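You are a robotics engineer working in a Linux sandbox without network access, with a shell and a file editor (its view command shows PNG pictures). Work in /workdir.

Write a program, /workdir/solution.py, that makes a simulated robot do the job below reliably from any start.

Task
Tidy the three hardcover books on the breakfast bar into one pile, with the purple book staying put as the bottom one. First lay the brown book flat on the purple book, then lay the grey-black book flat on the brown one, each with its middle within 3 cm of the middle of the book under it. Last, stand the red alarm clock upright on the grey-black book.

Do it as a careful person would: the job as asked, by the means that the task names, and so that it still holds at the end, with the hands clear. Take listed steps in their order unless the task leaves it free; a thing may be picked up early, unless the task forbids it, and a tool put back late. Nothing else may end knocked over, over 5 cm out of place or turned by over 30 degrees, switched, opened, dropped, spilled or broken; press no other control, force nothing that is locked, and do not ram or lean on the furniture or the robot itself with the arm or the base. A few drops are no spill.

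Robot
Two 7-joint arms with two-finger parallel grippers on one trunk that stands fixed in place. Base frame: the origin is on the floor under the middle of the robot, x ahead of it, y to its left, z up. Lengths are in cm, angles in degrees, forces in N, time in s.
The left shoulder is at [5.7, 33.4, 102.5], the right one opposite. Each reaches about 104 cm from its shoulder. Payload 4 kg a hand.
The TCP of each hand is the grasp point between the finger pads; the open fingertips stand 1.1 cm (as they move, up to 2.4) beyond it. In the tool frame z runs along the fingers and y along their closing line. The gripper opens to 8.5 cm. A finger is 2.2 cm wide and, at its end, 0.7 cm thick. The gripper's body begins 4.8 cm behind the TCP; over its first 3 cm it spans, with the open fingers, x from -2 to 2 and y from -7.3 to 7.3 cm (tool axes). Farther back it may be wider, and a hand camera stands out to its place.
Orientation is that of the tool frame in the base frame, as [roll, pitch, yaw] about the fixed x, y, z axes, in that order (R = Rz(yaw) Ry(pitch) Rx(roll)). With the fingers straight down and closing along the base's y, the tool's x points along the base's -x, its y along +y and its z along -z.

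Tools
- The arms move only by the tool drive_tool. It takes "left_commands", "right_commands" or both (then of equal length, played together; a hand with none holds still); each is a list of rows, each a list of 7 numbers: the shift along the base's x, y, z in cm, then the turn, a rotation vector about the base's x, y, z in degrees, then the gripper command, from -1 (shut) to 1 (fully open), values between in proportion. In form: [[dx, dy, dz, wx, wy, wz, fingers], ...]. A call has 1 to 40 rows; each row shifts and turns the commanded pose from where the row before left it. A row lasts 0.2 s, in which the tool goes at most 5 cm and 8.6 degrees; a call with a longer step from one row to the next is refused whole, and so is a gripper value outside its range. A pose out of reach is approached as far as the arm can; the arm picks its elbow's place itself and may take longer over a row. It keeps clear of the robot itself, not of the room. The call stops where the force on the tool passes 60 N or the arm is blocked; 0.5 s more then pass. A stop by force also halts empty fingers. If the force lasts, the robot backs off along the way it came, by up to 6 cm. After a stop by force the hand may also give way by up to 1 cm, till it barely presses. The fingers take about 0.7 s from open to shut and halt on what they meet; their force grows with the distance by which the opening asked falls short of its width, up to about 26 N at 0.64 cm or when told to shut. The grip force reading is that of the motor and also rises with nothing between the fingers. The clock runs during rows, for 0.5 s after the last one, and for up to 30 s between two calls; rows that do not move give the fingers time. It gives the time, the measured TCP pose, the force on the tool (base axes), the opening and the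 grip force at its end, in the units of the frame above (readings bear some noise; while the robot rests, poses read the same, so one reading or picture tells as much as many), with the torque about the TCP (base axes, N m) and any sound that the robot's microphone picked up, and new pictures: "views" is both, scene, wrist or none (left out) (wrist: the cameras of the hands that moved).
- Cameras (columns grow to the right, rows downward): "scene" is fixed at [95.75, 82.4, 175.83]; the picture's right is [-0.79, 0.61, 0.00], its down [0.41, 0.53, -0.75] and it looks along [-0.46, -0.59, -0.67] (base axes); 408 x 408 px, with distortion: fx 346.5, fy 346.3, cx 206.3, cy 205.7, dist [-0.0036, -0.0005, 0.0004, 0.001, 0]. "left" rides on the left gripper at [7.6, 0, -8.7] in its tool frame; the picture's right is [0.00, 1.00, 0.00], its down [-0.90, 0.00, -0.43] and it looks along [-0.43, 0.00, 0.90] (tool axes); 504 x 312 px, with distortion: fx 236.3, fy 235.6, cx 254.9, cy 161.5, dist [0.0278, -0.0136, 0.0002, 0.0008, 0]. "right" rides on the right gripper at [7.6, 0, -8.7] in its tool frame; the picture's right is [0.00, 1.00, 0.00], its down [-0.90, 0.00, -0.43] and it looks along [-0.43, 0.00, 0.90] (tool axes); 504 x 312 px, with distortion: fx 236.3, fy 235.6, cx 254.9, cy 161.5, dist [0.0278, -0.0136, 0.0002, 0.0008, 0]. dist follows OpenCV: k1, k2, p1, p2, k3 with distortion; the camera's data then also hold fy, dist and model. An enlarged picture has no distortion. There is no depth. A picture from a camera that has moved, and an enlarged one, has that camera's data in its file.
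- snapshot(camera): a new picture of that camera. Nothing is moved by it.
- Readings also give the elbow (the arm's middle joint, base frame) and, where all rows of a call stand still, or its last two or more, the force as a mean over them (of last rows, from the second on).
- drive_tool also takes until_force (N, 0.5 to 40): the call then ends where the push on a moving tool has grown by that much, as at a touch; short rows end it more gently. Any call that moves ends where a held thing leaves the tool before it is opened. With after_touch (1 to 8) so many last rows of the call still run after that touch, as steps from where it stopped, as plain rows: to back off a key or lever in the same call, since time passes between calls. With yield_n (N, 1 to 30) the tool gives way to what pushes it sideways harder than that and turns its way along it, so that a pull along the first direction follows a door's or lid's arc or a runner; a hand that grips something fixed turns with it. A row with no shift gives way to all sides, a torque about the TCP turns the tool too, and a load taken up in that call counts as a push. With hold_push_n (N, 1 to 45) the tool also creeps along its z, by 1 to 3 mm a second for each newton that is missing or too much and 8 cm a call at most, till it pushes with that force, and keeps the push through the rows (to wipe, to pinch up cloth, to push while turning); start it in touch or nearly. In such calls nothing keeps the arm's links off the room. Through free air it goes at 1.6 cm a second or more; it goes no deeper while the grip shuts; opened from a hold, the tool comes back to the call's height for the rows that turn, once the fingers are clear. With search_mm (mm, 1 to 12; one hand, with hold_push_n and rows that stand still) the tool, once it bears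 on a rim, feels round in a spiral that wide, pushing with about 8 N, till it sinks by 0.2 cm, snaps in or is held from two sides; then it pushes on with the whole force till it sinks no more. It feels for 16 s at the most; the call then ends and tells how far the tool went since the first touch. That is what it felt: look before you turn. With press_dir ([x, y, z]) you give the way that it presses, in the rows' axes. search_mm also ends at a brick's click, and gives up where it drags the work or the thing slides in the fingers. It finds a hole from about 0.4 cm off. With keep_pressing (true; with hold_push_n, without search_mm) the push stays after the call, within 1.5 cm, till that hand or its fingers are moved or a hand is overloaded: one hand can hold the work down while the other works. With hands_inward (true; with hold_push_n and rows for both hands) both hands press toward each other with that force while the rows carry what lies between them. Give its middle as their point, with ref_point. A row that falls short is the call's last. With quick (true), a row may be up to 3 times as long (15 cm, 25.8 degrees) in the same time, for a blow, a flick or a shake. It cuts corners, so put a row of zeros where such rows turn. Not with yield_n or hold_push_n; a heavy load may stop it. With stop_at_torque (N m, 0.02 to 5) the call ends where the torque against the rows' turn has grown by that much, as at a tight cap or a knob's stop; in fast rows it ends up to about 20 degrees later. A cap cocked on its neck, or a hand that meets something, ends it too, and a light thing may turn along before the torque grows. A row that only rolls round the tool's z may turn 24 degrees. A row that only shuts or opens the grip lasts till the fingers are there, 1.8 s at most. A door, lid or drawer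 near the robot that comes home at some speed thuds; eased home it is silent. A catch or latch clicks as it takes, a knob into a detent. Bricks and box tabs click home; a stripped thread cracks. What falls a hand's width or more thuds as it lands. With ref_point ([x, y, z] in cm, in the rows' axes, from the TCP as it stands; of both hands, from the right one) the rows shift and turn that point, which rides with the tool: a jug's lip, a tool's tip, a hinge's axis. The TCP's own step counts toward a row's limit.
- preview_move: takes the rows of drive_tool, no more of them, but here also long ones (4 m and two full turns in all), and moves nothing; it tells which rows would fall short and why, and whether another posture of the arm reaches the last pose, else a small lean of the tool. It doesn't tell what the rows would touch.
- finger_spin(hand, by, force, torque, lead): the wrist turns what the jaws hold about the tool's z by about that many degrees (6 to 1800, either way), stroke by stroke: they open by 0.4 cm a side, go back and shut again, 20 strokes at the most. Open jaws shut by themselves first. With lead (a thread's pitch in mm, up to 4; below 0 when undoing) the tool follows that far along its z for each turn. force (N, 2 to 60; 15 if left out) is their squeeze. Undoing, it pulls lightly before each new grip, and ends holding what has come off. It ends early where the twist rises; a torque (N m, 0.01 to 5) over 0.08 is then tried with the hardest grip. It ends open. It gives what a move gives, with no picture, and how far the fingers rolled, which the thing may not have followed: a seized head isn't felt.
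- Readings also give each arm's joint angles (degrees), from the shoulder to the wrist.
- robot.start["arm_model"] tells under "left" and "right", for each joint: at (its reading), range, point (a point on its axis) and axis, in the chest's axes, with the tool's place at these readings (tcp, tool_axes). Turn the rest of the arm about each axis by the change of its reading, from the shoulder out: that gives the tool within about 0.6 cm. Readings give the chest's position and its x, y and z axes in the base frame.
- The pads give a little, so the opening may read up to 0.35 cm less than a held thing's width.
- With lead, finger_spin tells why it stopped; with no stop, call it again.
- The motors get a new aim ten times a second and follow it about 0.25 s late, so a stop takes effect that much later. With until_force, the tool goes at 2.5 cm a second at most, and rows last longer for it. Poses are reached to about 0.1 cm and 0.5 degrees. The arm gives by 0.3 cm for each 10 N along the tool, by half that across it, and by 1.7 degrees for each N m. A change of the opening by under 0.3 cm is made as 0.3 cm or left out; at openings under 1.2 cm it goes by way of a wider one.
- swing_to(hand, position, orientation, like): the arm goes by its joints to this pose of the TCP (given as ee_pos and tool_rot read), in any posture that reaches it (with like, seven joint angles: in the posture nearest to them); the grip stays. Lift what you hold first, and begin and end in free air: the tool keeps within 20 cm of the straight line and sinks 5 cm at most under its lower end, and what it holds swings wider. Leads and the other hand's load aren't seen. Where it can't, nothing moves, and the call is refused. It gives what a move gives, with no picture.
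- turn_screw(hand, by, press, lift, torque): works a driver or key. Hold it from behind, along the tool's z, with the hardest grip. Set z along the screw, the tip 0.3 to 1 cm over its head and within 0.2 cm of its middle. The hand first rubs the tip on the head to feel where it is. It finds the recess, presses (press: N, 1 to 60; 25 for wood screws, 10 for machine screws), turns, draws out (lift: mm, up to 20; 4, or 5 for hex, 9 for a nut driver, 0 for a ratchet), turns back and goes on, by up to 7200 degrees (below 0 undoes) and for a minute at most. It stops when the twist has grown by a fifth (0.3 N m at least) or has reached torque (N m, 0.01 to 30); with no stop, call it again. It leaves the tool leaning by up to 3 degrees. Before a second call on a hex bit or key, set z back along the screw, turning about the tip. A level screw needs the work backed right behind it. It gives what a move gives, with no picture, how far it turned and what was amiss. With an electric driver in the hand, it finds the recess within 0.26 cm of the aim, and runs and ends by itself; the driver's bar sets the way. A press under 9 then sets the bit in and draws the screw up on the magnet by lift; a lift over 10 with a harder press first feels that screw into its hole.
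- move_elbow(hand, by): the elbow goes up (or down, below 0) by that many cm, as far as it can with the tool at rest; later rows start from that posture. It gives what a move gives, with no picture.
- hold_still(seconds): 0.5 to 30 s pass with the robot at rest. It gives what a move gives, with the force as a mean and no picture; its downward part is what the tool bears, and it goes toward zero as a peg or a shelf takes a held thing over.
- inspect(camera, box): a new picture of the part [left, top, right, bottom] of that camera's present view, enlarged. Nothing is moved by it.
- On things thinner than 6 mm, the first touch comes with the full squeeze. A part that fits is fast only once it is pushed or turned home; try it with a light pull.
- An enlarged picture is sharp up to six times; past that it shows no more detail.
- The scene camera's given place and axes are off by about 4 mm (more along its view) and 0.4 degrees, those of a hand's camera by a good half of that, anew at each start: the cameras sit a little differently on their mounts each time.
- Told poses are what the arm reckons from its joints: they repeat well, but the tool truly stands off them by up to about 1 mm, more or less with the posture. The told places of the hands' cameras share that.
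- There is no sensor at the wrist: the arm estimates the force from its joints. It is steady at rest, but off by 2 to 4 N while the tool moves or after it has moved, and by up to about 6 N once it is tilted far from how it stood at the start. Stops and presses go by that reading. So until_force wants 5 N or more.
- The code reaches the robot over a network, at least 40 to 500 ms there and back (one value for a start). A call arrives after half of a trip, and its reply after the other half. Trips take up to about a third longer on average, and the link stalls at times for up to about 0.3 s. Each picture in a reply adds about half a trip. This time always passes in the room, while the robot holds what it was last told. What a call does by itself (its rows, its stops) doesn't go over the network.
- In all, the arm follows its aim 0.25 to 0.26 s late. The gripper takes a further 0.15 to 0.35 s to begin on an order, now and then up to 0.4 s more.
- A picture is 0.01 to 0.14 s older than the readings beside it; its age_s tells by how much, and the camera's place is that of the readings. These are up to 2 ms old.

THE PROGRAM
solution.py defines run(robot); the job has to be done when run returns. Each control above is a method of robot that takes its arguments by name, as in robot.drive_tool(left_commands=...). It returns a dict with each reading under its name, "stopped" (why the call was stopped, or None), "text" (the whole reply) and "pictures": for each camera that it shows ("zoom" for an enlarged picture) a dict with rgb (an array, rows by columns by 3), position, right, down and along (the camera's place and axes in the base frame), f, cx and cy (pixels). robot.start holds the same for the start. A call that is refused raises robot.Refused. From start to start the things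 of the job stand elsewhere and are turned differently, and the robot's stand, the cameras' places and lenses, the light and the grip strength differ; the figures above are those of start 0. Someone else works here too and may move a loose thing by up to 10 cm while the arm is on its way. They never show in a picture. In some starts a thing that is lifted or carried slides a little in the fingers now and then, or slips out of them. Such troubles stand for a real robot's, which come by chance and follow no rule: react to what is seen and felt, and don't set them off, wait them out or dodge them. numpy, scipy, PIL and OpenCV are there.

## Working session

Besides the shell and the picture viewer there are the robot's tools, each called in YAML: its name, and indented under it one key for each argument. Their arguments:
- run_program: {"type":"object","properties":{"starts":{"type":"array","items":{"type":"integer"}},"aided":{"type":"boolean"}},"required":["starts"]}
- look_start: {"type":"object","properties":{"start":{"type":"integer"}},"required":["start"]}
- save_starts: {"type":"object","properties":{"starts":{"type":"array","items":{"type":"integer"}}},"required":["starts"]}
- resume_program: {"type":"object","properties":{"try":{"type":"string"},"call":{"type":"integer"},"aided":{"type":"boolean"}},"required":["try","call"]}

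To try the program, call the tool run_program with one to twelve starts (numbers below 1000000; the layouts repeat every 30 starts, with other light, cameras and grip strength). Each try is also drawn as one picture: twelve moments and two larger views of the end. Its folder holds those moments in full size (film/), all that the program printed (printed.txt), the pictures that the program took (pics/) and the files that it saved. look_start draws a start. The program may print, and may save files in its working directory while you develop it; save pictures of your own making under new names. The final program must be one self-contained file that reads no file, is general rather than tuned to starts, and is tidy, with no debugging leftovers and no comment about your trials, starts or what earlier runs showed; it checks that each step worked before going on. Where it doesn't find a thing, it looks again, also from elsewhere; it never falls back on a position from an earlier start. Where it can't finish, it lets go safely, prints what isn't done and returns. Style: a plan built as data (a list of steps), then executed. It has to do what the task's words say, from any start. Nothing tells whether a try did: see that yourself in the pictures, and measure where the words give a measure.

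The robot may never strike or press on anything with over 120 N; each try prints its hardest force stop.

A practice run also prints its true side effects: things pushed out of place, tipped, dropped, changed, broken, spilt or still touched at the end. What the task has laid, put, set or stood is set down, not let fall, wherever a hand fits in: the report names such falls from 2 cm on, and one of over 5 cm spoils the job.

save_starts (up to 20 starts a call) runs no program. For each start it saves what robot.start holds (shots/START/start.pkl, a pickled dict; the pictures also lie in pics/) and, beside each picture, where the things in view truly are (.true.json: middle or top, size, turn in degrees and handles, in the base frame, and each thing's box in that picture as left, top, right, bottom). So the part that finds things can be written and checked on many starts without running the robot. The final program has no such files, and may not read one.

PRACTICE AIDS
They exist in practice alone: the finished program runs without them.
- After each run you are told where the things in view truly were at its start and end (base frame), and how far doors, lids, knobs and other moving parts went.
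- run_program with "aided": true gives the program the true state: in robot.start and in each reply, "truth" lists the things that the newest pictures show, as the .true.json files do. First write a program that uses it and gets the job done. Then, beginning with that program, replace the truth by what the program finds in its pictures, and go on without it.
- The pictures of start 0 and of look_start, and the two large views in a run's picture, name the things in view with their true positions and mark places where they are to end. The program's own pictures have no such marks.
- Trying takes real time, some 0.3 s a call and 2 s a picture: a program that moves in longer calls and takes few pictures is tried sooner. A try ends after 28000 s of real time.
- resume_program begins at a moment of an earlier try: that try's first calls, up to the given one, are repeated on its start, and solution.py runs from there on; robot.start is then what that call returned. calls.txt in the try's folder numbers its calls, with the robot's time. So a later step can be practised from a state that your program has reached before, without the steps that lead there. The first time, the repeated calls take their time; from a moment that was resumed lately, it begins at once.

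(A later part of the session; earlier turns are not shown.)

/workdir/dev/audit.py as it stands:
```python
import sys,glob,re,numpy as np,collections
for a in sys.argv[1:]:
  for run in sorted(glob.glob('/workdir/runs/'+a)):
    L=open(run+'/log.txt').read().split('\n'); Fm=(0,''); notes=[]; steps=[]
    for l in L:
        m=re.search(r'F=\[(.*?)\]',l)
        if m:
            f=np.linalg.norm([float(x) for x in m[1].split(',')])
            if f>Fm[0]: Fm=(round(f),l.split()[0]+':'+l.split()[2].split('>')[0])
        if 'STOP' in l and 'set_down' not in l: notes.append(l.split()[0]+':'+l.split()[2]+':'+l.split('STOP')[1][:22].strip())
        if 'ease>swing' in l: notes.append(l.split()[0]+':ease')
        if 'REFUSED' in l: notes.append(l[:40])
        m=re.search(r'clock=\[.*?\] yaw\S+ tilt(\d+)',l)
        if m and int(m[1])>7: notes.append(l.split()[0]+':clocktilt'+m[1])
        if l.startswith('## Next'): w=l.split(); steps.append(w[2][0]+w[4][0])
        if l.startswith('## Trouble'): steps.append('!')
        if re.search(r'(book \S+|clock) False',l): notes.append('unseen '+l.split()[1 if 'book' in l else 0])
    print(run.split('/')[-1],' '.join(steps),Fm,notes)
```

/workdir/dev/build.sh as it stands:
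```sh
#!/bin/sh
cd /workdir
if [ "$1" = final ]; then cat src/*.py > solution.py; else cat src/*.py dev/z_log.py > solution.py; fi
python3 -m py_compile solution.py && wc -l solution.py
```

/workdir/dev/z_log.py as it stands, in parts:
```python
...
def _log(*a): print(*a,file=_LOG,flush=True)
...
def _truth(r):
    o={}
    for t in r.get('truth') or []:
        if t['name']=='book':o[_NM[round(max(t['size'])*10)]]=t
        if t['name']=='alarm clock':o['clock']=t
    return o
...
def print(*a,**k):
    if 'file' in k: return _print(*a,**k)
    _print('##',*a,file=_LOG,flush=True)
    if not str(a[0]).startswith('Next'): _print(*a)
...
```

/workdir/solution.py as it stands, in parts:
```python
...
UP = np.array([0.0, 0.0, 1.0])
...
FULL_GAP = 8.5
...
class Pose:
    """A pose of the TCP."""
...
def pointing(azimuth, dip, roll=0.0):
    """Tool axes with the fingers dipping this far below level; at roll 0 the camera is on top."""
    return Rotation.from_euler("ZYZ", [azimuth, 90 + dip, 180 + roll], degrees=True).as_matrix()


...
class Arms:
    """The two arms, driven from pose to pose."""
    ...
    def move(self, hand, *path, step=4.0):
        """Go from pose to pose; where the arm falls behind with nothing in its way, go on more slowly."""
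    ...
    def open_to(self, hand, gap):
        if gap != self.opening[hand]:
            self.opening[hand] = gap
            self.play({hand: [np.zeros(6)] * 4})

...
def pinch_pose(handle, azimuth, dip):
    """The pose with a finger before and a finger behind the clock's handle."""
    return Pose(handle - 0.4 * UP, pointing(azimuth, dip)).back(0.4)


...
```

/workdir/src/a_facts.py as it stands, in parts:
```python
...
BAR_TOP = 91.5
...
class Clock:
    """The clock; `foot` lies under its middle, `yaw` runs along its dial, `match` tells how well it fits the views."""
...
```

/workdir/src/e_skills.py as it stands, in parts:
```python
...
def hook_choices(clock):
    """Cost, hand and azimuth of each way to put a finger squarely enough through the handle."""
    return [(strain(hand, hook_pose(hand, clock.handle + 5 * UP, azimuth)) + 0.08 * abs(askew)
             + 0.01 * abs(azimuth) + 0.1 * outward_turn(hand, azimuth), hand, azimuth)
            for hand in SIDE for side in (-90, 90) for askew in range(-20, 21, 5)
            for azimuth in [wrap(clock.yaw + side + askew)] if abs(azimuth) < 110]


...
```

```bash
cd /workdir; sh dev/build.sh final; for s in 127 130 135 132 125 136; do echo == $s; grep "stroke\|push \|SETUP" runs/037_start$s/log.txt | cut -c1-170; grep -o "clock=\[[^]]*\] yaw[^ ]* tilt[0-9]*" runs/037_start$s/log.txt | head -3 | tr '\n' ';'; echo; done; python3 dev/audit.py '037_*' '036_*'
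```

```text
1233 solution.py
== 127
      stroke brown [ 0.01 -2.61 -0.  ] left gap 8.5 start [61.75 43.48 93.84] dir [ 0.   -0.64 -0.77] room 13.76
   push brown 1.0
      stroke brown [1. 0. 0.] left gap 8.5 start [51.5  27.15 94.1 ] dir [ 0.5   0.   -0.87] room 12.66
## SETUP DONE
      stroke brown [-1.84 -0.   -0.  ] left gap 0.0 start [72.21 33.15 95.8 ] dir [ 0.57  0.   -0.82] room 1.26
      stroke brown [ 4.45 -0.    0.  ] left gap 8.5 start [46.75  2.91 96.74] dir [ 0.64 -0.   -0.77] room 23.02
      stroke grey-black [5.06 0.06 0.  ] left gap 8.5 start [46.21  2.66 99.94] dir [ 0.64  0.01 -0.77] room 22.7
clock=[77.6, 23.9, 99.1] yaw26.0 tilt4;clock=[61.1, 2.4, 110.0] yaw26.0 tilt1;clock=[61.4, 1.9, 108.6] yaw27.0 tilt4;
== 130
      stroke grey-black [0.05 5.73 0.  ] right gap 8.5 start [ 65.75 -39.81  93.64] dir [ 0.01  0.64 -0.77] room 7.51
   push grey-black 0.4
      stroke grey-black [0.4 0.  0. ] right gap 8.5 start [ 56.16 -21.02  93.64] dir [ 0.64  0.   -0.77] room 13.51
## SETUP DONE
      stroke brown [ 4.33 -0.    0.  ] left gap 8.5 start [51.84  2.69 96.74] dir [ 0.64 -0.   -0.77] room 23.62
      stroke grey-black [4.86 0.06 0.  ] left gap 8.5 start [51.62  2.63 99.94] dir [ 0.64  0.01 -0.77] room 23.51
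clock=[80.0, -21.9, 99.1] yaw61.0 tilt4;clock=[65.7, 2.8, 110.0] yaw63.0 tilt3;clock=[65.9, 2.6, 108.6] yaw63.0 tilt4;
== 135
      stroke grey-black [0.01 6.02 0.  ] right gap 8.5 start [ 66.05 -39.84  93.64] dir [ 0.    0.64 -0.77] room 13.62
   push grey-black 0.4
      stroke grey-black [0.4 0.  0. ] right gap 8.5 start [ 56.38 -21.01  93.64] dir [ 0.64  0.   -0.77] room 14.4
## SETUP DONE
      stroke brown [4.43 0.02 0.  ] left gap 8.5 start [51.89  2.39 96.74] dir [ 0.64  0.   -0.77] room 17.68
      stroke grey-black [4.75 0.04 0.  ] left gap 8.5 start [52.11  2.51 99.94] dir [ 0.64  0.01 -0.77] room 17.26
clock=[79.9, -14.4, 99.1] yaw6.0 tilt4;clock=[80.1, -14.5, 99.1] yaw50.0 tilt4;clock=[66.4, 2.9, 110.1] yaw50.0 tilt3;
== 132
      stroke brown [ 0.01 -2.76 -0.  ] left gap 8.5 start [61.81 43.25 93.84] dir [ 0.   -0.64 -0.77] room 22.13
   push brown 1.0
      stroke brown [1. 0. 0.] left gap 8.5 start [51.49 26.73 94.1 ] dir [ 0.5   0.   -0.87] room 15.23
## SETUP DONE
      stroke brown [-2.13 -0.01 -0.  ] left gap 8.5 start [72.93 26.76 94.66] dir [ 0.42  0.   -0.91] room 3.12
      stroke brown [4.18 0.02 0.  ] left gap 8.5 start [46.87  2.29 96.74] dir [ 0.64  0.   -0.77] room 17.86
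      stroke grey-black [5.27 0.03 0.  ] left gap 8.5 start [46.15  2.52 99.94] dir [ 0.64  0.   -0.77] room 16.97
clock=[76.1, 14.6, 99.1] yaw-151.0 tilt4;clock=[61.9, 2.0, 110.4] yaw-148.0 tilt4;clock=[61.0, 2.4, 108.6] yaw-149.0 tilt4;
== 125
      stroke grey-black [-0.05  5.78  0.  ] right gap 8.5 start [ 61.22 -34.64  93.64] dir [-0.01  0.64 -0.77] room 13.87
   push grey-black 7.0000000000000036
      stroke grey-black [7. 0. 0.] right gap 8.5 start [ 54.78 -25.69  93.77] dir [ 0.57  0.   -0.82] room 9.4
## SETUP DONE
      stroke brown [ 4.41 -0.    0.  ] left gap 8.5 start [46.68  7.59 96.74] dir [ 0.64 -0.   -0.77] room 19.59
      stroke grey-black [-11.3   -0.03  -0.  ] right gap 8.5 start [ 81.38 -25.64  94.53] dir [ 0.57  0.   -0.82] room 3.31
      stroke grey-black [-0.03  9.88  0.  ] right gap 8.5 start [ 61.38 -38.66  93.64] dir [-0.    0.64 -0.77] room 13.69
      stroke grey-black [5.04 0.04 0.  ] left gap 8.5 start [46.95  7.4  99.94] dir [ 0.64  0.01 -0.77] room 18.72
clock=[75.9, -10.4, 99.1] yaw165.0 tilt4;clock=[61.4, 7.1, 110.2] yaw161.0 tilt3;clock=[61.4, 7.7, 108.6] yaw159.0 tilt4;
== 136
      stroke brown [ 0.01 -2.65 -0.  ] left gap 8.5 start [69.7  38.28 94.61] dir [-0.    0.34 -0.94] room 16.94
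   push brown 1.4
      stroke brown [1.4 0.  0. ] left gap 8.5 start [61.42 22.81 93.84] dir [ 0.64  0.   -0.77] room 17.18
## SETUP DONE
      stroke brown [-2.57 -0.01 -0.  ] left gap 8.5 start [83.32 24.78 94.73] dir [ 0.57  0.   -0.82] room 2.92
      stroke brown [4.22 0.02 0.  ] right gap 8.5 start [57.02 -2.19 96.74] dir [ 0.64  0.   -0.77] room 17.7
      stroke grey-black [ 4.87 -0.03  0.  ] right gap 8.5 start [56.91 -2.34 99.94] dir [ 0.64 -0.   -0.77] room 17.19
clock=[86.7, 9.4, 99.1] yaw157.0 tilt4;clock=[87.2, 9.6, 99.1] yaw130.0 tilt4;clock=[71.1, -2.5, 110.0] yaw129.0 tilt2;
037_start125 lb cb lg lg lg cg sa (14, '59:bring_book') ['15:slide_book>feel:the force on the too', '83:ease', 'unseen grey-black']
037_start127 lb lb cb lg cg sa (10, '71:bring_book') ['44:ease']
037_start130 lb cb lg cg sa (7, '105:bring_book') ['44:ease', 'unseen grey-black']
037_start132 lb lb cb lg cg sa (9, '111:bring_book') []
037_start135 lb ! lb ! lb cb lg cg ta sa (11, '105:bring_book') ['44:ease']
037_start136 lb lb cb lg cg ta sa (10, '72:bring_book') ['152:ease']
036_start127 lb cb lg cg sa (9, '29:bring_book') []
036_start128 lb cb lg cg ta sa (9, '70:bring_book') []
036_start129 lb cb lg cg sa (8, '62:lay_book') ['unseen grey-black']
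036_start130 lb cb lg cg sa (6, '71:bring_book') ['unseen grey-black']
036_start131 lb ! lb cb lg cg sa (9, '50:bring_book') []
036_start132 lb cb lg cg sa (10, '67:bring_book') []
036_start133 lb ! lb lb cb lg cg sa (10, '27:lay_book') []
036_start134 lb cb lg cg sa (8, '28:bring_book') []
036_start135 lb cb lg cg ta sa (11, '24:bring_book') []
036_start136 lb cb lg cg ta sa (12, '28:bring_book') ['109:ease']
036_start137 lb cb lg cg sa (7, '70:bring_book') []
036_start138 lb cb lg cg sa (6, '31:bring_book') []
```

```bash
cd /workdir; sh dev/build.sh final; cp solution.py dev/final_v038.py; grep -c "DEV ONLY\|truth\|pickle" solution.py; tail -50 solution.py
```

```text
1233 solution.py
0
            arms.follow({hand: [pose.back(8), pose.back(8).shifted(5 * UP)]}, 2.0)


# ---------------------------------------------------------------- the plan

@dataclass
class Step:
    """What a step is called, the skill that does it, the check that it holds, and the books that both are given."""
    words: str
    do: Callable
    is_done: Callable
    things: tuple


PLAN = [
    Step("lay the brown book on the purple book", lay_book, book_is_on, ("brown", "purple")),
    Step("centre the brown book on the purple book", centre_book, book_is_centred, ("brown", "purple")),
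    Step("lay the grey-black book on the brown book", lay_book, book_is_on, ("grey-black", "brown")),
    Step("centre the grey-black book on the brown book", centre_book, book_is_centred, ("grey-black", "brown")),
    Step("turn the alarm clock's handle toward a hand", turn_clock, clock_is_ready, ("grey-black",)),
    Step("stand the alarm clock on the grey-black book", stand_clock, clock_is_on, ("grey-black",)),
]
MOST_ROUNDS = 22
MOST_TROUBLES = 4                # in a row


def run(robot):
    """Look, do the first step of the plan that does not hold yet, and look again, until all of them hold."""
    scene = Scene(Arms(robot))
    left_to_do, troubles = PLAN, 0
    for rounds_left in range(MOST_ROUNDS, -1, -1):
        try:
            scene.survey()
            left_to_do = [step for step in PLAN if not step.is_done(scene, *step.things)]
            if not left_to_do or not rounds_left or troubles >= MOST_TROUBLES:
                break
            print("Next:", left_to_do[0].words)
            make_ready(scene)
            left_to_do[0].do(scene, *left_to_do[0].things)
            troubles = 0
        except (Trouble, robot.Refused) as trouble:
            print("Trouble:", trouble)
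            troubles += 1
        stand_back(scene)
        if troubles > MOST_TROUBLES:
            break
    for step in left_to_do:
        print("Not done:", step.words)
    if not left_to_do:
        print("Done: the books are piled and the clock stands on them.")
```

run_program:
  starts: [20,21,22,23,24,25,26,27,28,29]
  aided: false

```text
start 20: the program ran to its end; ended at 206 s after 115 calls; force stops 0; side effects: none; picture: runs/038_start20/film.png
truly, at the start (base frame, cm): book middle [61.8, 29.5, 93.2], turned -46.0 degrees; book middle [61.5, 2.6, 93.0], turned 0.0 degrees; book middle [61.0, -27.0, 93.1], turned 0.0 degrees; alarm clock middle [77.3, 11.0, 99.1], turned -67.0 degrees
truly, at the end (base frame, cm): book middle [61.7, 2.4, 96.1], turned 6.0 degrees; book middle [61.5, 2.6, 93.0], turned 3.0 degrees; book middle [61.4, 1.7, 99.4], turned 7.0 degrees; alarm clock middle [60.9, 1.3, 108.6], turned -65.0 degrees
truly, parts that move: kitchen scale tare button slides from 0 (shut) to 2 (open) mm: -0 at the start, -0 to -0 on the way, -0 at the end
Next: lay the brown book on the purple book
Next: centre the brown book on the purple book
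Next: lay the grey-black book on the brown book
Next: centre the grey-black book on the brown book
Next: stand the alarm clock on the grey-black book
Done: the books are piled and the clock stands on them.

start 21: the program ran to its end; ended at 207 s after 120 calls; force stops 0; side effects: none; picture: runs/038_start21/film.png
truly, at the start (base frame, cm): book middle [71.8, 24.5, 93.2], turned -46.0 degrees; book middle [71.5, -2.4, 93.0], turned 0.0 degrees; book middle [71.0, -32.0, 93.1], turned 0.0 degrees; alarm clock middle [86.6, -8.6, 99.1], turned -144.0 degrees
truly, at the end (base frame, cm): book middle [71.4, -2.4, 96.1], turned 2.0 degrees; book middle [71.5, -2.4, 93.0], turned 1.0 degrees; book middle [71.2, -2.6, 99.4], turned 3.0 degrees; alarm clock middle [70.3, -2.9, 108.6], turned -134.0 degrees
truly, parts that move: kitchen scale tare button slides from 0 (shut) to 2 (open) mm: -0 at the start, -0 to -0 on the way, -0 at the end; kitchen faucet tap lever turns from 0 (shut) to 40 (open) degrees: -0 at the start, -0 to -0 on the way, -0 at the end
Next: lay the brown book on the purple book
Next: centre the brown book on the purple book
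Next: lay the grey-black book on the brown book
Next: centre the grey-black book on the brown book
Next: stand the alarm clock on the grey-black book
Done: the books are piled and the clock stands on them.

start 22: the program ran to its end; ended at 192 s after 115 calls; force stops 0; side effects: none; picture: runs/038_start22/film.png
truly, at the start (base frame, cm): book middle [61.8, 29.5, 93.2], turned -46.0 degrees; book middle [61.5, 2.6, 93.0], turned 0.0 degrees; book middle [61.0, -27.0, 93.1], turned 0.0 degrees; alarm clock middle [74.2, 14.2, 99.1], turned -97.0 degrees
truly, at the end (base frame, cm): book middle [61.6, 2.8, 96.1], turned 5.0 degrees; book middle [61.5, 2.6, 93.0], turned 1.0 degrees; book middle [61.9, 2.2, 99.4], turned 6.0 degrees; alarm clock middle [62.3, 2.0, 108.6], turned -98.0 degrees
truly, parts that move: kitchen scale tare button slides from 0 (shut) to 2 (open) mm: -0 at the start, -0 to -0 on the way, -0 at the end
Next: lay the brown book on the purple book
Next: centre the brown book on the purple book
Next: lay the grey-black book on the brown book
Next: centre the grey-black book on the brown book
Next: stand the alarm clock on the grey-black book
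Done: the books are piled and the clock stands on them.

start 23: the program ran to its end; ended at 199 s after 119 calls; force stops 0; side effects: none; picture: runs/038_start23/film.png
truly, at the start (base frame, cm): book middle [71.8, 29.5, 93.2], turned -46.0 degrees; book middle [71.5, 2.6, 93.0], turned 0.0 degrees; book middle [71.0, -27.0, 93.1], turned 0.0 degrees; alarm clock middle [88.1, -0.5, 99.1], turned 149.0 degrees
truly, at the end (base frame, cm): book middle [71.7, 2.7, 96.1], turned -4.0 degrees; book middle [71.5, 2.6, 93.0], turned -2.0 degrees; book middle [71.8, 2.8, 99.4], turned -6.0 degrees; alarm clock middle [71.8, 3.8, 108.6], turned 141.0 degrees
truly, parts that move: kitchen scale tare button slides from 0 (shut) to 2 (open) mm: -0 at the start, -0 to -0 on the way, -0 at the end; kitchen faucet tap lever turns from 0 (shut) to 40 (open) degrees: -0 at the start, -0 to -0 on the way, -0 at the end
Next: lay the brown book on the purple book
Next: centre the brown book on the purple book
Next: lay the grey-black book on the brown book
Next: centre the grey-black book on the brown book
Next: stand the alarm clock on the grey-black book
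Done: the books are piled and the clock stands on them.

start 24: the program ran to its end; ended at 255 s after 132 calls; force stops 0; side effects: none; picture: runs/038_start24/film.png
truly, at the start (base frame, cm): book middle [66.8, 29.5, 93.2], turned -46.0 degrees; book middle [66.5, 2.6, 93.0], turned 0.0 degrees; book middle [66.0, -27.0, 93.1], turned 0.0 degrees; alarm clock middle [81.0, -10.9, 99.1], turned 1.0 degrees
truly, at the end (base frame, cm): book middle [66.7, 2.2, 96.1], turned 6.0 degrees; book middle [66.5, 2.6, 93.0], turned 2.0 degrees; book middle [66.6, 2.1, 99.4], turned 5.0 degrees; alarm clock middle [66.7, 2.1, 108.6], turned 41.0 degrees
truly, parts that move: kitchen scale tare button slides from 0 (shut) to 2 (open) mm: -0 at the start, -0 to -0 on the way, -0 at the end; kitchen faucet tap lever turns from 0 (shut) to 40 (open) degrees: -0 at the start, -0 to -0 on the way, -0 at the end
Next: lay the brown book on the purple book
Next: centre the brown book on the purple book
Next: lay the grey-black book on the brown book
Next: centre the grey-black book on the brown book
Next: turn the alarm clock's handle toward a hand
Next: stand the alarm clock on the grey-black book
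Done: the books are piled and the clock stands on them.

start 25: the program ran to its end; ended at 210 s after 115 calls; force stops 0; side effects: none; picture: runs/038_start25/film.png
truly, at the start (base frame, cm): book middle [61.8, 29.5, 93.2], turned -46.0 degrees; book middle [61.5, 2.6, 93.0], turned 0.0 degrees; book middle [61.0, -27.0, 93.1], turned 0.0 degrees; alarm clock middle [77.2, 5.7, 99.1], turned -39.0 degrees
truly, at the end (base frame, cm): book middle [61.6, 2.9, 96.1], turned 1.0 degrees; book middle [61.5, 2.6, 93.0], turned -1.0 degrees; book middle [61.4, 2.3, 99.4], turned 0.0 degrees; alarm clock middle [61.7, 2.8, 108.6], turned -39.0 degrees
truly, parts that move: kitchen scale tare button slides from 0 (shut) to 2 (open) mm: -0 at the start, -0 to -0 on the way, -0 at the end
Next: lay the brown book on the purple book
Next: centre the brown book on the purple book
Next: lay the grey-black book on the brown book
Next: centre the grey-black book on the brown book
Next: stand the alarm clock on the grey-black book
Done: the books are piled and the clock stands on them.

start 26: the program ran to its end; ended at 417 s after 245 calls; force stops 0; side effects: none; picture: runs/038_start26/film.png
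truly, at the start (base frame, cm): book middle [71.8, 29.5, 93.2], turned -46.0 degrees; book middle [71.5, 2.6, 93.0], turned 0.0 degrees; book middle [71.0, -27.0, 93.1], turned 0.0 degrees; alarm clock middle [90.5, -0.1, 99.1], turned 175.0 degrees
truly, at the end (base frame, cm): book middle [71.0, 3.1, 96.1], turned -1.0 degrees; book middle [71.5, 2.6, 93.0], turned -1.0 degrees; book middle [71.4, 2.8, 99.4], turned -1.0 degrees; alarm clock middle [97.5, -1.2, 99.1], turned 138.0 degrees
truly, parts that move: kitchen scale tare button slides from 0 (shut) to 2 (open) mm: -0 at the start, -0 to -0 on the way, -0 at the end; kitchen faucet tap lever turns from 0 (shut) to 40 (open) degrees: -0 at the start, -0 to -0 on the way, -0 at the end; kitchen faucet spout turns from 0 (shut) to 60 (open) degrees: 40 at the start, 40 to 40 on the way, 40 at the end
Next: lay the brown book on the purple book
Trouble: the spine of the brown book is no longer within reach
Next: lay the brown book on the purple book
Next: lay the brown book on the purple book
Trouble: the brown book is not seen where it lay
Next: lay the brown book on the purple book
Next: centre the brown book on the purple book
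Next: lay the grey-black book on the brown book
Next: centre the grey-black book on the brown book
Next: turn the alarm clock's handle toward a hand
Next: turn the alarm clock's handle toward a hand
Next: turn the alarm clock's handle toward a hand
Next: turn the alarm clock's handle toward a hand
Next: turn the alarm clock's handle toward a hand
Next: turn the alarm clock's handle toward a hand
Trouble: the clock is not seen where it stood
Next: turn the alarm clock's handle toward a hand
Trouble: the clock is not seen where it stood
Next: turn the alarm clock's handle toward a hand
Trouble: the clock is not seen where it stood
Next: turn the alarm clock's handle toward a hand
Trouble: the clock is not seen where it stood
Not done: turn the alarm clock's handle toward a hand
Not done: stand the alarm clock on the grey-black book

start 27: the program ran to its end; ended at 221 s after 115 calls; force stops 0; side effects: none; picture: runs/038_start27/film.png
truly, at the start (base frame, cm): book middle [66.8, 29.5, 93.2], turned -46.0 degrees; book middle [66.5, 2.6, 93.0], turned 0.0 degrees; book middle [66.0, -27.0, 93.1], turned 0.0 degrees; alarm clock middle [85.4, -6.0, 99.1], turned -56.0 degrees
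truly, at the end (base frame, cm): book middle [66.4, 2.1, 96.1], turned 2.0 degrees; book middle [66.5, 2.6, 93.0], turned 2.0 degrees; book middle [66.6, 2.2, 99.4], turned 2.0 degrees; alarm clock middle [66.2, 2.1, 108.6], turned -55.0 degrees
truly, parts that move: kitchen scale tare button slides from 0 (shut) to 2 (open) mm: -0 at the start, -0 to -0 on the way, -0 at the end; kitchen faucet tap lever turns from 0 (shut) to 40 (open) degrees: -0 at the start, -0 to -0 on the way, -0 at the end; kitchen faucet spout turns from 0 (shut) to 60 (open) degrees: 40 at the start, 40 to 40 on the way, 40 at the end
Next: lay the brown book on the purple book
Next: centre the brown book on the purple book
Next: lay the grey-black book on the brown book
Next: centre the grey-black book on the brown book
Next: stand the alarm clock on the grey-black book
Done: the books are piled and the clock stands on them.

start 28: the program ran to its end; ended at 226 s after 115 calls; force stops 0; side effects: none; picture: runs/038_start28/film.png
truly, at the start (base frame, cm): book middle [61.8, 24.5, 93.2], turned -46.0 degrees; book middle [61.5, -2.4, 93.0], turned 0.0 degrees; book middle [61.0, -32.0, 93.1], turned 0.0 degrees; alarm clock middle [77.0, 3.0, 99.1], turned -179.0 degrees
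truly, at the end (base frame, cm): book middle [61.8, -2.4, 96.1], turned 19.0 degrees; book middle [61.5, -2.4, 93.0], turned 1.0 degrees; book middle [61.8, -2.7, 99.4], turned 19.0 degrees; alarm clock middle [61.3, -2.5, 108.6], turned -169.0 degrees
truly, parts that move: kitchen scale tare button slides from 0 (shut) to 2 (open) mm: -0 at the start, -0 to -0 on the way, -0 at the end
Next: lay the brown book on the purple book
Next: centre the brown book on the purple book
Next: lay the grey-black book on the brown book
Next: centre the grey-black book on the brown book
Next: stand the alarm clock on the grey-black book
Done: the books are piled and the clock stands on them.

start 29: the program ran to its end; ended at 205 s after 117 calls; force stops 0; side effects: none; picture: runs/038_start29/film.png
truly, at the start (base frame, cm): book middle [66.8, 24.5, 93.2], turned -46.0 degrees; book middle [66.5, -2.4, 93.0], turned 0.0 degrees; book middle [66.0, -32.0, 93.1], turned 0.0 degrees; alarm clock middle [85.8, -1.2, 99.1], turned -64.0 degrees
truly, at the end (base frame, cm): book middle [66.8, -2.6, 96.1], turned 26.0 degrees; book middle [66.5, -2.4, 93.0], turned 2.0 degrees; book middle [67.1, -2.9, 99.4], turned 26.0 degrees; alarm clock middle [67.0, -3.0, 108.6], turned -61.0 degrees
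truly, parts that move: kitchen scale tare button slides from 0 (shut) to 2 (open) mm: -0 at the start, -0 to -0 on the way, -0 at the end; kitchen faucet tap lever turns from 0 (shut) to 40 (open) degrees: -0 at the start, -0 to -0 on the way, -0 at the end
Next: lay the brown book on the purple book
Next: centre the brown book on the purple book
Next: lay the grey-black book on the brown book
Next: centre the grey-black book on the brown book
Next: stand the alarm clock on the grey-black book
Done: the books are piled and the clock stands on them.
```

View /workdir/runs/038_start26/film.png

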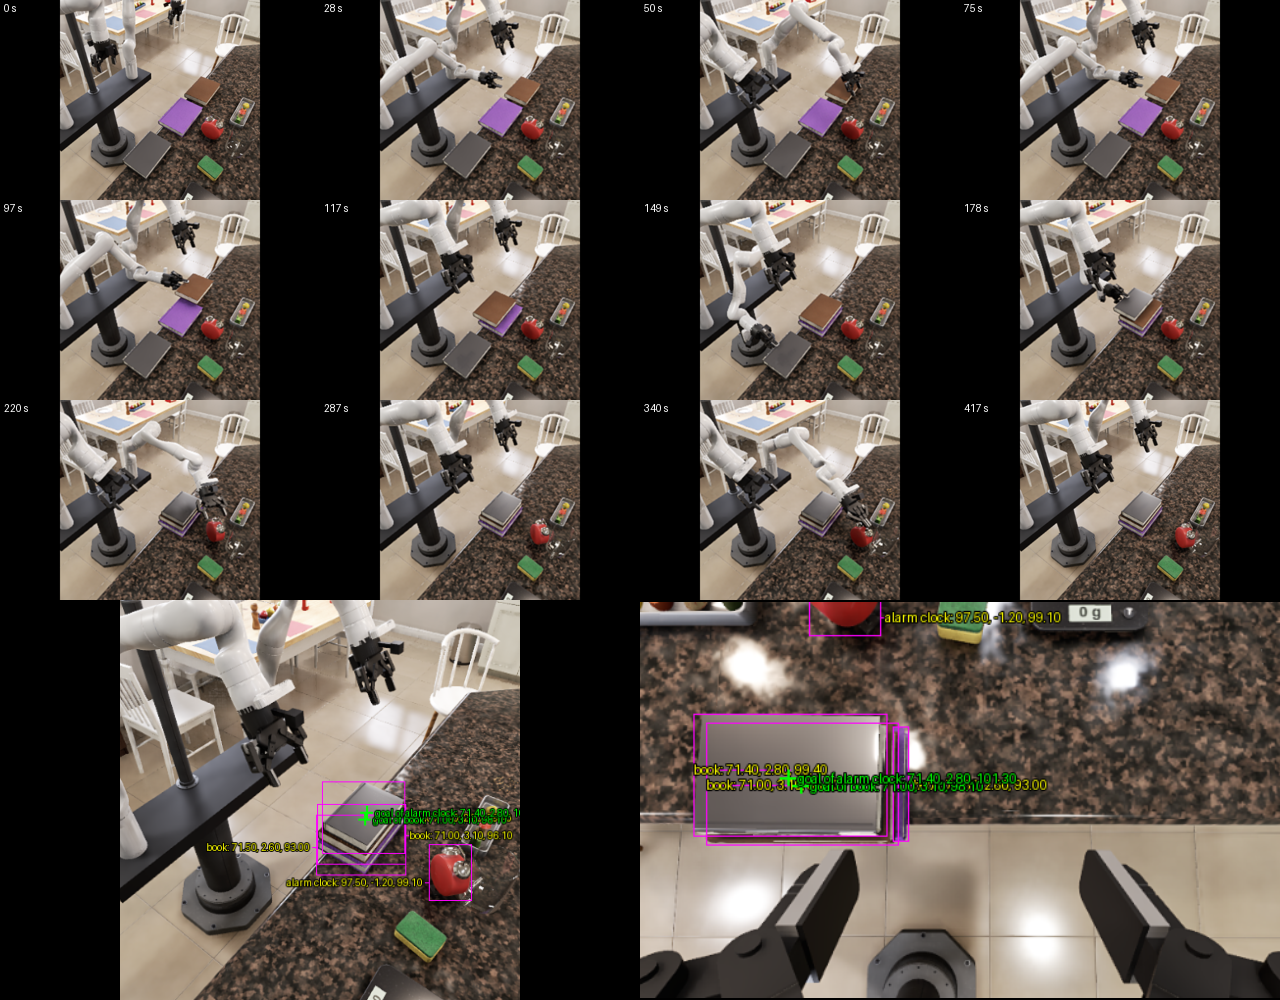

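```bash
cd /workdir; sed -n 125,250p runs/038_start26/calls.txt | cut -c1-150 | head -70; cat > dev/hk.py <<'EOF'
exec(''.join(open(f'/workdir/src/{f}.py').read() for f in ('a_facts','b_vision','c_motion','d_scene','e_skills')))
print('least hook cost over yaw (yaw,hand,azimuth) by clock place')
for x in (86,88,90,92,94,96):
    print(x,' | '.join('y%+d %.1f %+d %s %+d'%((y,)+(lambda r:(r[0][0],r[1],r[0][1][0],r[0][2]))(min((min(hook_choices(Clock(np.array([x,y,BAR_TOP]),yaw))),yaw) for yaw in range(-90,271,10)))) for y in (-20,-10,-5,0,10)))
for yaw in range(100,261,10): print(yaw,min(hook_choices(Clock(np.array([90.5,-0.1,BAR_TOP]),yaw))))
EOF
python3 dev/hk.py
```

```text
125 203.2 s snapshot
126 203.3 s snapshot
127 205.9 s drive_tool
128 209.0 s drive_tool
129 209.1 s snapshot
130 210.3 s drive_tool
131 210.4 s snapshot
132 212.7 s drive_tool
133 215.3 s drive_tool
134 217.7 s drive_tool
135 220.1 s drive_tool
136 221.7 s drive_tool
137 223.9 s drive_tool
138 227.3 s drive_tool
139 227.4 s snapshot
140 227.5 s snapshot
141 229.5 s drive_tool
142 240.7 s swing_to
143 242.1 s drive_tool
144 243.5 s drive_tool
145 246.5 s drive_tool
146 246.6 s snapshot
147 247.9 s drive_tool
148 248.0 s snapshot
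149 250.5 s drive_tool
150 253.1 s drive_tool
151 255.5 s drive_tool
152 257.7 s drive_tool
153 260.0 s drive_tool
154 262.2 s drive_tool
155 264.2 s drive_tool
156 264.3 s snapshot
157 264.5 s snapshot
158 266.3 s drive_tool
159 268.5 s drive_tool
160 268.6 s snapshot
161 270.7 s drive_tool
162 270.9 s snapshot
163 273.1 s drive_tool
164 276.2 s drive_tool
165 278.6 s drive_tool
166 280.8 s drive_tool
167 282.4 s drive_tool
168 284.6 s drive_tool
169 286.8 s drive_tool
170 286.9 s snapshot
171 287.1 s snapshot
172 289.1 s drive_tool
173 292.2 s swing_to
174 294.3 s drive_tool
175 295.6 s drive_tool
176 299.8 s drive_tool
177 299.9 s snapshot
178 301.2 s drive_tool
179 301.3 s snapshot
180 304.3 s drive_tool
181 306.7 s drive_tool
182 309.2 s drive_tool
183 311.4 s drive_tool
184 313.1 s drive_tool
185 315.3 s drive_tool
186 318.3 s drive_tool
187 318.4 s snapshot
188 318.5 s snapshot
189 321.4 s drive_tool
190 325.7 s swing_to
191 327.9 s drive_tool
192 330.1 s drive_tool
193 333.2 s drive_tool
194 333.4 s snapshot
least hook cost over yaw (yaw,hand,azimuth) by clock place
86 y-20 0.0 -90 r +0 | y-10 0.0 -90 r +0 | y-5 0.0 -90 r +0 | y+0 0.0 -90 l +0 | y+10 0.0 -90 l +0
88 y-20 0.0 -90 r +0 | y-10 0.0 -90 r +0 | y-5 0.0 -90 r +0 | y+0 0.1 +80 l -10 | y+10 0.0 -90 l +0
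90 y-20 0.0 -90 r +0 | y-10 0.0 -90 r +0 | y-5 0.0 -90 r +0 | y+0 0.1 +260 l -10 | y+10 0.0 -90 l +0
92 y-20 0.0 -90 r +0 | y-10 0.0 -90 r +0 | y-5 0.1 -80 r +10 | y+0 1.0 +250 l -20 | y+10 0.0 -90 l +0
94 y-20 0.0 -90 r +0 | y-10 0.1 -80 r +10 | y-5 1.2 -70 r +20 | y+0 2.7 +250 l -20 | y+10 0.1 +260 l -10
96 y-20 0.0 -90 r +0 | y-10 1.7 -80 r +10 | y-5 3.0 -70 r +20 | y+0 4.5 +250 l -20 | y+10 1.7 +260 l -10
100 (np.float64(1.3468722666653177), 'right', 15.0)
110 (np.float64(0.7589327944878022), 'right', 20.0)
120 (np.float64(1.269134048441424), 'right', 25.0)
130 (np.float64(2.0425481174438262), 'right', 25.0)
140 (np.float64(2.829491493975888), 'right', 30.0)
150 (np.float64(4.549916364014507), 'right', 40.0)
160 (np.float64(7.360396176087766), 'right', 50.0)
170 (np.float64(11.062797963594331), 'right', 60.0)
180 (np.float64(15.36326421301989), 'left', -70.0)
190 (np.float64(10.75768147784947), 'left', -60.0)
200 (np.float64(6.821566052776495), 'left', -50.0)
210 (np.float64(3.797594756972302), 'left', -40.0)
220 (np.float64(1.9045137833112677), 'left', -30.0)
230 (1.1, 'left', -30.0)
240 (0.3, 'left', -30.0)
250 (0.2, 'left', -20.0)
260 (np.float64(0.4373538653678878), 'left', -10.0)
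```

```bash
cd /workdir; sh dev/build.sh; cat dev/x5.py | head -40
```

```text
1294 solution.py
def _run(robot):
    robot.snapshot(camera='scene')
    robot.hold_still(seconds=2)
    robot.snapshot(camera='scene')
```

run_program:
  starts: [26]
  aided: true

```text
start 26: the program ran to its end; ended at 526 s after 302 calls; force stops 0; side effects: water jug was pushed out of place; picture: runs/039_start26/film.png
truly, at the start (base frame, cm): book middle [71.8, 29.5, 93.2], turned -46.0 degrees; book middle [71.5, 2.6, 93.0], turned 0.0 degrees; book middle [71.0, -27.0, 93.1], turned 0.0 degrees; alarm clock middle [90.5, -0.1, 99.1], turned 175.0 degrees
truly, at the end (base frame, cm): book middle [71.0, 3.0, 96.1], turned -1.0 degrees; book middle [71.5, 2.6, 93.0], turned -1.0 degrees; book middle [71.4, 2.8, 99.4], turned -1.0 degrees; alarm clock middle [102.5, -0.8, 99.1], turned 154.0 degrees
truly, parts that move: kitchen scale tare button slides from 0 (shut) to 2 (open) mm: -0 at the start, -0 to -0 on the way, -0 at the end; kitchen faucet tap lever turns from 0 (shut) to 40 (open) degrees: -0 at the start, -0 to -0 on the way, -0 at the end; kitchen faucet spout turns from 0 (shut) to 60 (open) degrees: 40 at the start, 40 to 40 on the way, 40 at the end
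Trouble: the clock is not seen where it stood
Trouble: the clock is not seen where it stood
Trouble: the clock was not turned all the way
Trouble: the clock was not turned all the way
Trouble: the clock was not turned all the way
Trouble: the clock was not turned all the way
Not done: turn the alarm clock's handle toward a hand
Not done: stand the alarm clock on the grey-black book
```

```bash
cd /workdir; n=$(grep -n "Next: turn" runs/039_start26/log.txt | head -1 | cut -d: -f1); sed -n "$((n-7)),$((n+75))p" runs/039_start26/log.txt | grep -v "      book" | cut -c1-215
```

```text
95 t=162.7 survey>views_from>take_posts right n=6 p=[63.21, -17.2, 124.07] r=[-179.8, -30.2, -0.1] F=[1.2, 1.7, -0.8] gap=8.51 q=[15, 20, -10, 54, 15, 78, -23] 
96 snap left ['survey', 'views_from', 'view'] TRUTH grey-black=[71.4, 2.8, 99.4] yaw-1.0 tilt90 z[97.8, 101.0]
97 snap right ['survey', 'views_from', 'view'] 
      clock True [90.19 -0.48 91.5 ] [168.12   0.71   1.  ] err (array([-0.31, -0.38,  0.1 ]), -7)
## Next: turn the alarm clock's handle toward a hand
98 t=165.5 turn_clock>move right n=3 p=[63.22, -27.1, 124.04] r=[-157.3, -27.8, -11.2] F=[0.8, 1.6, -1.6] gap=8.51 q=[-13, 16, -13, 63, -15, 72, -3] 
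99 t=168.7 turn_clock>move left n=7 p=[77.0, 2.43, 111.41] r=[-180.0, -70.3, -9.9] F=[0.4, 0.8, 0.6] gap=8.51 q=[66, 44, 63, 90, 57, -13, -93] 
100 snap left ['turn_clock', 'view'] 
      clock True [90.25 -0.2  91.5 ] [174.42   0.79   1.  ] err (array([-0.25, -0.1 ,  0.1 ]), -1)
101 t=170.0 turn_clock>move left n=2 p=[84.44, 1.39, 108.52] r=[-179.9, -70.2, -9.9] F=[-0.8, 1.0, 1.6] gap=8.51 q=[53, 50, 50, 76, 64, -8, -99] 
102 snap left ['turn_clock', 'view'] 
      clock True [90.43 -0.06 91.5 ] [174.41   0.73   1.  ] err (array([-0.07,  0.04,  0.1 ]), -1)
103 t=172.3 turn_clock>take_handle>move left n=7 p=[90.12, 0.62, 106.61] r=[-179.9, -70.2, -10.0] F=[0.4, 1.5, 0.6] gap=8.51 q=[36, 52, 22, 62, 78, 5, -98] 
104 t=174.9 turn_clock>take_handle>open_to left n=4 p=[90.18, 0.6, 106.47] r=[179.7, -70.2, -9.6] F=[0.6, 1.6, 1.9] gap=0.37 q=[36, 52, 22, 62, 78, 5, -98] 
105 t=177.3 turn_clock left n=9 p=[90.25, 0.84, 106.88] r=[179.8, -70.7, -39.7] F=[1.7, 2.3, 3.2] gap=0.37 q=[24, 55, 29, 57, 75, -39, -87] 
106 t=180.3 turn_clock>open_to left n=4 p=[90.26, 0.79, 106.5] r=[-179.9, -70.1, -40.1] F=[1.6, 2.6, 0.9] gap=8.51 q=[24, 55, 30, 57, 76, -39, -88] 
107 t=181.9 turn_clock>move left n=5 p=[84.46, 5.65, 109.33] r=[-179.9, -70.2, -40.0] F=[2.0, 1.8, 0.5] gap=8.51 q=[24, 44, 29, 74, 74, -43, -77] 
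108 t=184.1 stand_back left n=8 p=[78.75, 10.43, 117.07] r=[-179.9, -70.0, -40.1] F=[2.1, 2.6, -0.4] gap=8.51 q=[23, 32, 32, 81, 83, -47, -83] 
109 t=187.2 survey>views_from>take_posts left n=7 p=[63.27, 22.81, 123.98] r=[179.9, -30.1, 0.3] F=[0.7, 0.2, 1.2] gap=8.51 q=[55, 31, 87, 59, 137, -85, -166] 
109 t=187.2 survey>views_from>take_posts right n=7 p=[63.18, -17.31, 123.95] r=[-179.8, -30.2, 0.1] F=[1.3, 0.1, -1.1] gap=8.51 q=[14, 20, -11, 54, 15, 78, -23] 
110 snap left ['survey', 'views_from', 'view'] TRUTH clock=[92.4, -0.4, 99.1] yaw140.0 tilt4 z[91.3, 107.0]
111 snap right ['survey', 'views_from', 'view'] 
      clock True [91.84 -0.28 91.5 ] [137.02   0.83   1.  ] err (array([-0.56,  0.12,  0.1 ]), -3)
## Next: turn the alarm clock's handle toward a hand
112 t=190.2 make_ready>ease left n=4 p=[51.2, 30.78, 127.04] r=[179.9, -30.1, 0.3] F=[0.7, 0.2, 0.3] gap=8.51 q=[79, 23, 117, 75, 143, -88, -153] 
113 t=204.2 make_ready>ease>swing left n=0 p=[51.17, 30.82, 127.04] r=[179.7, -30.0, 0.3] F=[0.9, -0.5, 0.7] gap=8.51 q=[-29, 1, -33, 72, 2, 77, -4] 
114 t=206.4 make_ready>ease left n=4 p=[63.17, 22.83, 124.03] r=[-179.8, -30.1, -0.5] F=[0.9, 0.0, -0.4] gap=8.51 q=[-7, 20, -36, 57, 24, 78, -23] 
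115 t=208.4 turn_clock>move right n=3 p=[63.22, -27.17, 124.0] r=[-157.1, -28.1, -11.0] F=[1.9, 0.4, -2.4] gap=8.51 q=[-14, 16, -13, 63, -16, 71, -2] 
116 t=212.6 turn_clock>move left n=7 p=[79.55, 4.79, 111.33] r=[-179.2, -70.0, -20.7] F=[1.4, 2.7, -0.2] gap=8.51 q=[44, 36, 37, 89, 48, -18, -64] 
117 snap left ['turn_clock', 'view'] 
      clock True [91.96 -0.45 91.5 ] [141.28   0.79   1.  ] err (array([-0.44, -0.05,  0.1 ]), 1)
118 t=214.8 turn_clock>move left n=3 p=[86.7, 2.09, 108.45] r=[-179.2, -69.9, -20.8] F=[0.6, 1.8, 1.5] gap=8.51 q=[35, 45, 26, 73, 55, -12, -70] 
119 snap left ['turn_clock', 'view'] 
      clock True [92.14 -0.48 91.5 ] [138.99   0.77   1.  ] err (array([-0.26, -0.08,  0.1 ]), -1)
120 t=217.1 turn_clock>take_handle>move left n=7 p=[92.21, 0.18, 106.44] r=[-179.1, -69.9, -20.8] F=[-0.9, 1.2, 0.3] gap=8.51 q=[22, 53, 2, 57, 71, 1, -72] 
121 t=219.3 turn_clock>take_handle>open_to left n=4 p=[92.15, 0.08, 106.44] r=[-179.5, -69.9, -20.4] F=[0.8, 2.6, 0.8] gap=0.37 q=[22, 53, 1, 57, 71, 1, -72] 
122 t=221.8 turn_clock left n=9 p=[92.28, 0.42, 106.82] r=[-179.0, -70.3, -41.1] F=[1.7, 2.2, 4.5] gap=0.37 q=[-7, 73, -78, 47, 66, 22, 4] 
123 t=224.0 turn_clock>open_to left n=4 p=[92.22, 0.26, 106.44] r=[-179.4, -70.2, -40.6] F=[0.9, 2.0, 2.1] gap=8.51 q=[-7, 73, -77, 48, 67, 22, 3] 
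124 t=225.6 turn_clock>move left n=5 p=[86.46, 5.14, 109.08] r=[-179.3, -70.2, -40.7] F=[1.3, 3.0, 1.2] gap=8.51 q=[-18, 64, -72, 66, 70, 16, -11] 
125 t=227.8 stand_back left n=8 p=[80.76, 9.91, 116.97] r=[-179.6, -70.2, -40.5] F=[1.1, 3.3, 0.1] gap=8.51 q=[-29, 57, -81, 74, 65, 22, -10] 
126 t=230.7 survey>views_from>take_posts left n=8 p=[63.23, 22.82, 124.01] r=[-179.9, -29.8, -0.1] F=[0.6, 1.1, 0.6] gap=8.51 q=[-20, 29, -70, 56, 46, 86, -34] 
126 t=230.7 survey>views_from>take_posts right n=8 p=[63.24, -17.28, 123.9] r=[-179.8, -30.0, -0.4] F=[-0.1, 1.1, 1.2] gap=8.51 q=[14, 21, -10, 54, 16, 78, -23] 
127 snap left ['survey', 'views_from', 'view'] TRUTH clock=[94.1, -0.5, 99.1] yaw140.0 tilt4 z[91.3, 107.0]
128 snap right ['survey', 'views_from', 'view'] 
      clock True [93.51 -0.42 91.5 ] [136.24   0.82   1.  ] err (array([-0.59,  0.08,  0.1 ]), -4)
## Next: turn the alarm clock's handle toward a hand
129 t=233.1 make_ready>ease left n=4 p=[51.29, 30.89, 126.99] r=[-179.9, -30.1, 0.0] F=[0.5, 0.3, -0.2] gap=8.51 q=[-67, 16, -98, 72, 30, 82, -24] 
130 t=238.3 make_ready>ease>swing left n=0 p=[51.25, 30.79, 126.99] r=[179.8, -29.9, 0.1] F=[0.1, -0.7, 0.9] gap=8.51 q=[-7, 0, -11, 73, 2, 77, -4] 
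131 t=239.7 make_ready>ease left n=4 p=[63.24, 22.72, 124.04] r=[-179.8, -29.9, 0.0] F=[-0.3, 1.0, 0.7] gap=8.51 q=[5, 18, -15, 57, 14, 77, -18] 
132 t=241.1 turn_clock>move right n=3 p=[63.14, -27.31, 123.98] r=[-157.1, -28.1, -11.2] F=[1.0, 1.3, -0.2] gap=8.51 q=[-14, 16, -13, 64, -16, 71, -2] 
133 t=243.4 turn_clock>move left n=8 p=[81.16, 4.57, 111.16] r=[-179.7, -70.1, -20.1] F=[0.4, 1.7, 0.7] gap=8.51 q=[31, 35, 17, 85, 29, -11, -36] 
134 snap left ['turn_clock', 'view'] 
      clock True [93.74 -0.46 91.5 ] [142.95   0.78   1.  ] err (array([-0.36,  0.04,  0.1 ]), 3)
135 t=245.7 turn_clock>move left n=3 p=[88.38, 2.03, 108.45] r=[-179.5, -70.2, -20.2] F=[0.4, 1.6, 0.7] gap=8.51 q=[25, 46, 9, 68, 31, -5, -37] 
136 snap left ['turn_clock', 'view'] 
      clock True [93.85 -0.58 91.5 ] [138.8    0.77   1.  ] err (array([-0.25, -0.08,  0.1 ]), -1)
137 t=248.0 turn_clock>take_handle>move left n=7 p=[93.85, 0.02, 106.45] r=[-179.5, -70.1, -20.2] F=[0.1, 1.7, 1.5] gap=8.51 q=[20, 56, -2, 52, 34, 3, -34] 
138 t=250.3 turn_clock>take_handle>open_to left n=4 p=[93.81, -0.06, 106.52] r=[180.0, -70.2, -19.8] F=[-0.1, 0.8, 2.8] gap=0.37 q=[20, 56, -2, 52, 34, 3, -34] 
139 t=252.7 turn_clock left n=9 p=[93.94, 0.18, 106.8] r=[-179.5, -70.4, -40.4] F=[2.4, 2.8, 2.8] gap=0.37 q=[-4, 72, -69, 41, 46, 21, 17] 
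140 t=254.9 turn_clock>open_to left n=4 p=[93.93, 0.05, 106.49] r=[-179.5, -70.1, -40.4] F=[1.5, 2.1, 0.4] gap=8.51 q=[-4, 72, -69, 41, 46, 21, 17] 
141 t=256.5 turn_clock>move left n=5 p=[88.13, 4.95, 109.18] r=[-179.5, -70.1, -40.3] F=[2.1, 1.0, 0.8] gap=8.51 q=[-15, 62, -64, 62, 45, 13, 8] 
142 t=258.7 stand_back left n=8 p=[82.37, 9.84, 116.94] r=[-179.6, -70.0, -40.3] F=[0.9, 2.1, -0.3] gap=8.51 q=[-25, 52, -70, 71, 41, 17, 8] 
143 t=260.7 survey>views_from>take_posts left n=7 p=[63.15, 22.75, 124.18] r=[179.8, -30.4, 0.0] F=[0.9, 0.6, 1.3] gap=8.51 q=[-12, 22, -46, 57, 30, 79, -26] 
143 t=260.7 survey>views_from>take_posts right n=7 p=[63.16, -17.17, 124.06] r=[179.9, -30.2, -0.1] F=[0.8, 2.6, -2.6] gap=8.51 q=[15, 20, -10, 53, 16, 79, -23] 
144 snap left ['survey', 'views_from', 'view'] TRUTH clock=[95.4, -0.9, 99.1] yaw133.0 tilt4 z[91.3, 107.0]
145 snap right ['survey', 'views_from', 'view'] 
      clock True [95.43 -1.12 91.5 ] [131.27   0.81   1.  ] err (array([ 0.03, -0.22,  0.1 ]), -2)
## Next: turn the alarm clock's handle toward a hand
146 t=263.0 make_ready>ease left n=4 p=[51.2, 30.78, 127.08] r=[-179.9, -30.3, -0.1] F=[1.0, -0.1, -0.7] gap=8.51 q=[-40, 1, -44, 72, 3, 77, -4] 
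147 t=266.0 make_ready>ease>swing left n=0 p=[51.17, 30.8, 126.96] r=[-179.9, -30.1, -0.1] F=[0.1, -0.7, -0.1] gap=8.51 q=[-40, 1, -44, 72, 3, 77, -4] 
148 t=267.5 make_ready>ease left n=4 p=[63.19, 22.72, 124.07] r=[180.0, -29.8, -0.1] F=[-0.5, 0.8, 1.0] gap=8.51 q=[-11, 22, -45, 56, 29, 80, -26] 
```

```bash
cd /workdir; sed -n 96,108p runs/039_start26/calls.txt; cat > dev/x7.py <<'EOF'

def _run(robot):
    a=Arms(robot); hand='left'
    def see(w):
        r=robot.snapshot(camera='right'); t=_truth(r).get('clock'); _log('>>>',w,t and (t['centre'],t['yaw'],t['tilt'],t['foot_top_z']))
    handle=np.array([90.5,0.55,106.7]); dip=20
    a.move('right',Pose(np.array([76,-26,112.]),pointing(55,25)))
    see('before')
    a.move(hand,pinch_pose(handle,-10,dip),step=1.0); see('in place')
    a.open_to(hand,2.0); see('2 cm')
    a.open_to(hand,0); see('shut')
    a.move(hand,pinch_pose(handle+0.5*UP,-10,dip)); see('lifted')
    a.move(hand,pinch_pose(handle+0.5*UP,-25,dip),step=2); see('half')
    a.move(hand,pinch_pose(handle+0.5*UP,-40,dip),step=2); see('turned')
    a.move(hand,pinch_pose(handle,-40,dip)); see('down')
    a.open_to(hand,FULL_GAP); see('open')
EOF
cat src/*.py dev/z_log.py dev/x7.py > solution.py
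```

```text
96 162.8 s snapshot
97 162.9 s snapshot
98 165.5 s drive_tool
99 168.7 s drive_tool
100 168.8 s snapshot
101 170.0 s drive_tool
102 170.1 s snapshot
103 172.3 s drive_tool
104 174.9 s drive_tool
105 177.3 s drive_tool
106 180.3 s drive_tool
107 181.9 s drive_tool
108 184.1 s drive_tool
```

resume_program:
  try: "039_start26"
  call: 101
  aided: true

```text
start 26: the program ran to its end; ended at 187 s after 18 calls; force stops 0; side effects: none; picture: runs/040_start26/film.png
truly, at the start (base frame, cm): book middle [71.8, 29.5, 93.2], turned -46.0 degrees; book middle [71.5, 2.6, 93.0], turned 0.0 degrees; book middle [71.0, -27.0, 93.1], turned 0.0 degrees; alarm clock middle [90.5, -0.1, 99.1], turned 175.0 degrees
truly, at the end (base frame, cm): book middle [71.0, 3.0, 96.1], turned -1.0 degrees; book middle [71.5, 2.6, 93.0], turned -1.0 degrees; book middle [71.4, 2.8, 99.4], turned -1.0 degrees; alarm clock middle [92.2, -0.4, 99.1], turned 140.0 degrees; measuring jug middle [104.0, -2.3, 98.5], turned -90.0 degrees; broccoli stalk middle [99.0, 17.1, 93.9], turned -90.0 degrees; sponge middle [98.0, -17.0, 93.1]; apple core middle [99.0, 22.4, 94.4], turned -90.0 degrees; scrap dish middle [99.0, 25.0, 93.0], turned -90.0 degrees; carrot top middle [99.0, 27.6, 93.6], turned -90.0 degrees; kitchen scale middle [105.0, -35.0, 92.4], turned -90.0 degrees; lemon end middle [99.0, 32.8, 93.1], turned -90.0 degrees; kitchen faucet tap lever middle [124.3, -18.0, 98.4], turned to -0.0 degrees (shut 0.0, open 40.0); dishwasher tablet middle [111.5, 32.0, 92.3], turned -70.0 degrees
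truly, parts that move: kitchen faucet tap lever turns from 0 (shut) to 40 (open) degrees: -0 at the start, -0 to -0 on the way, -0 at the end
```

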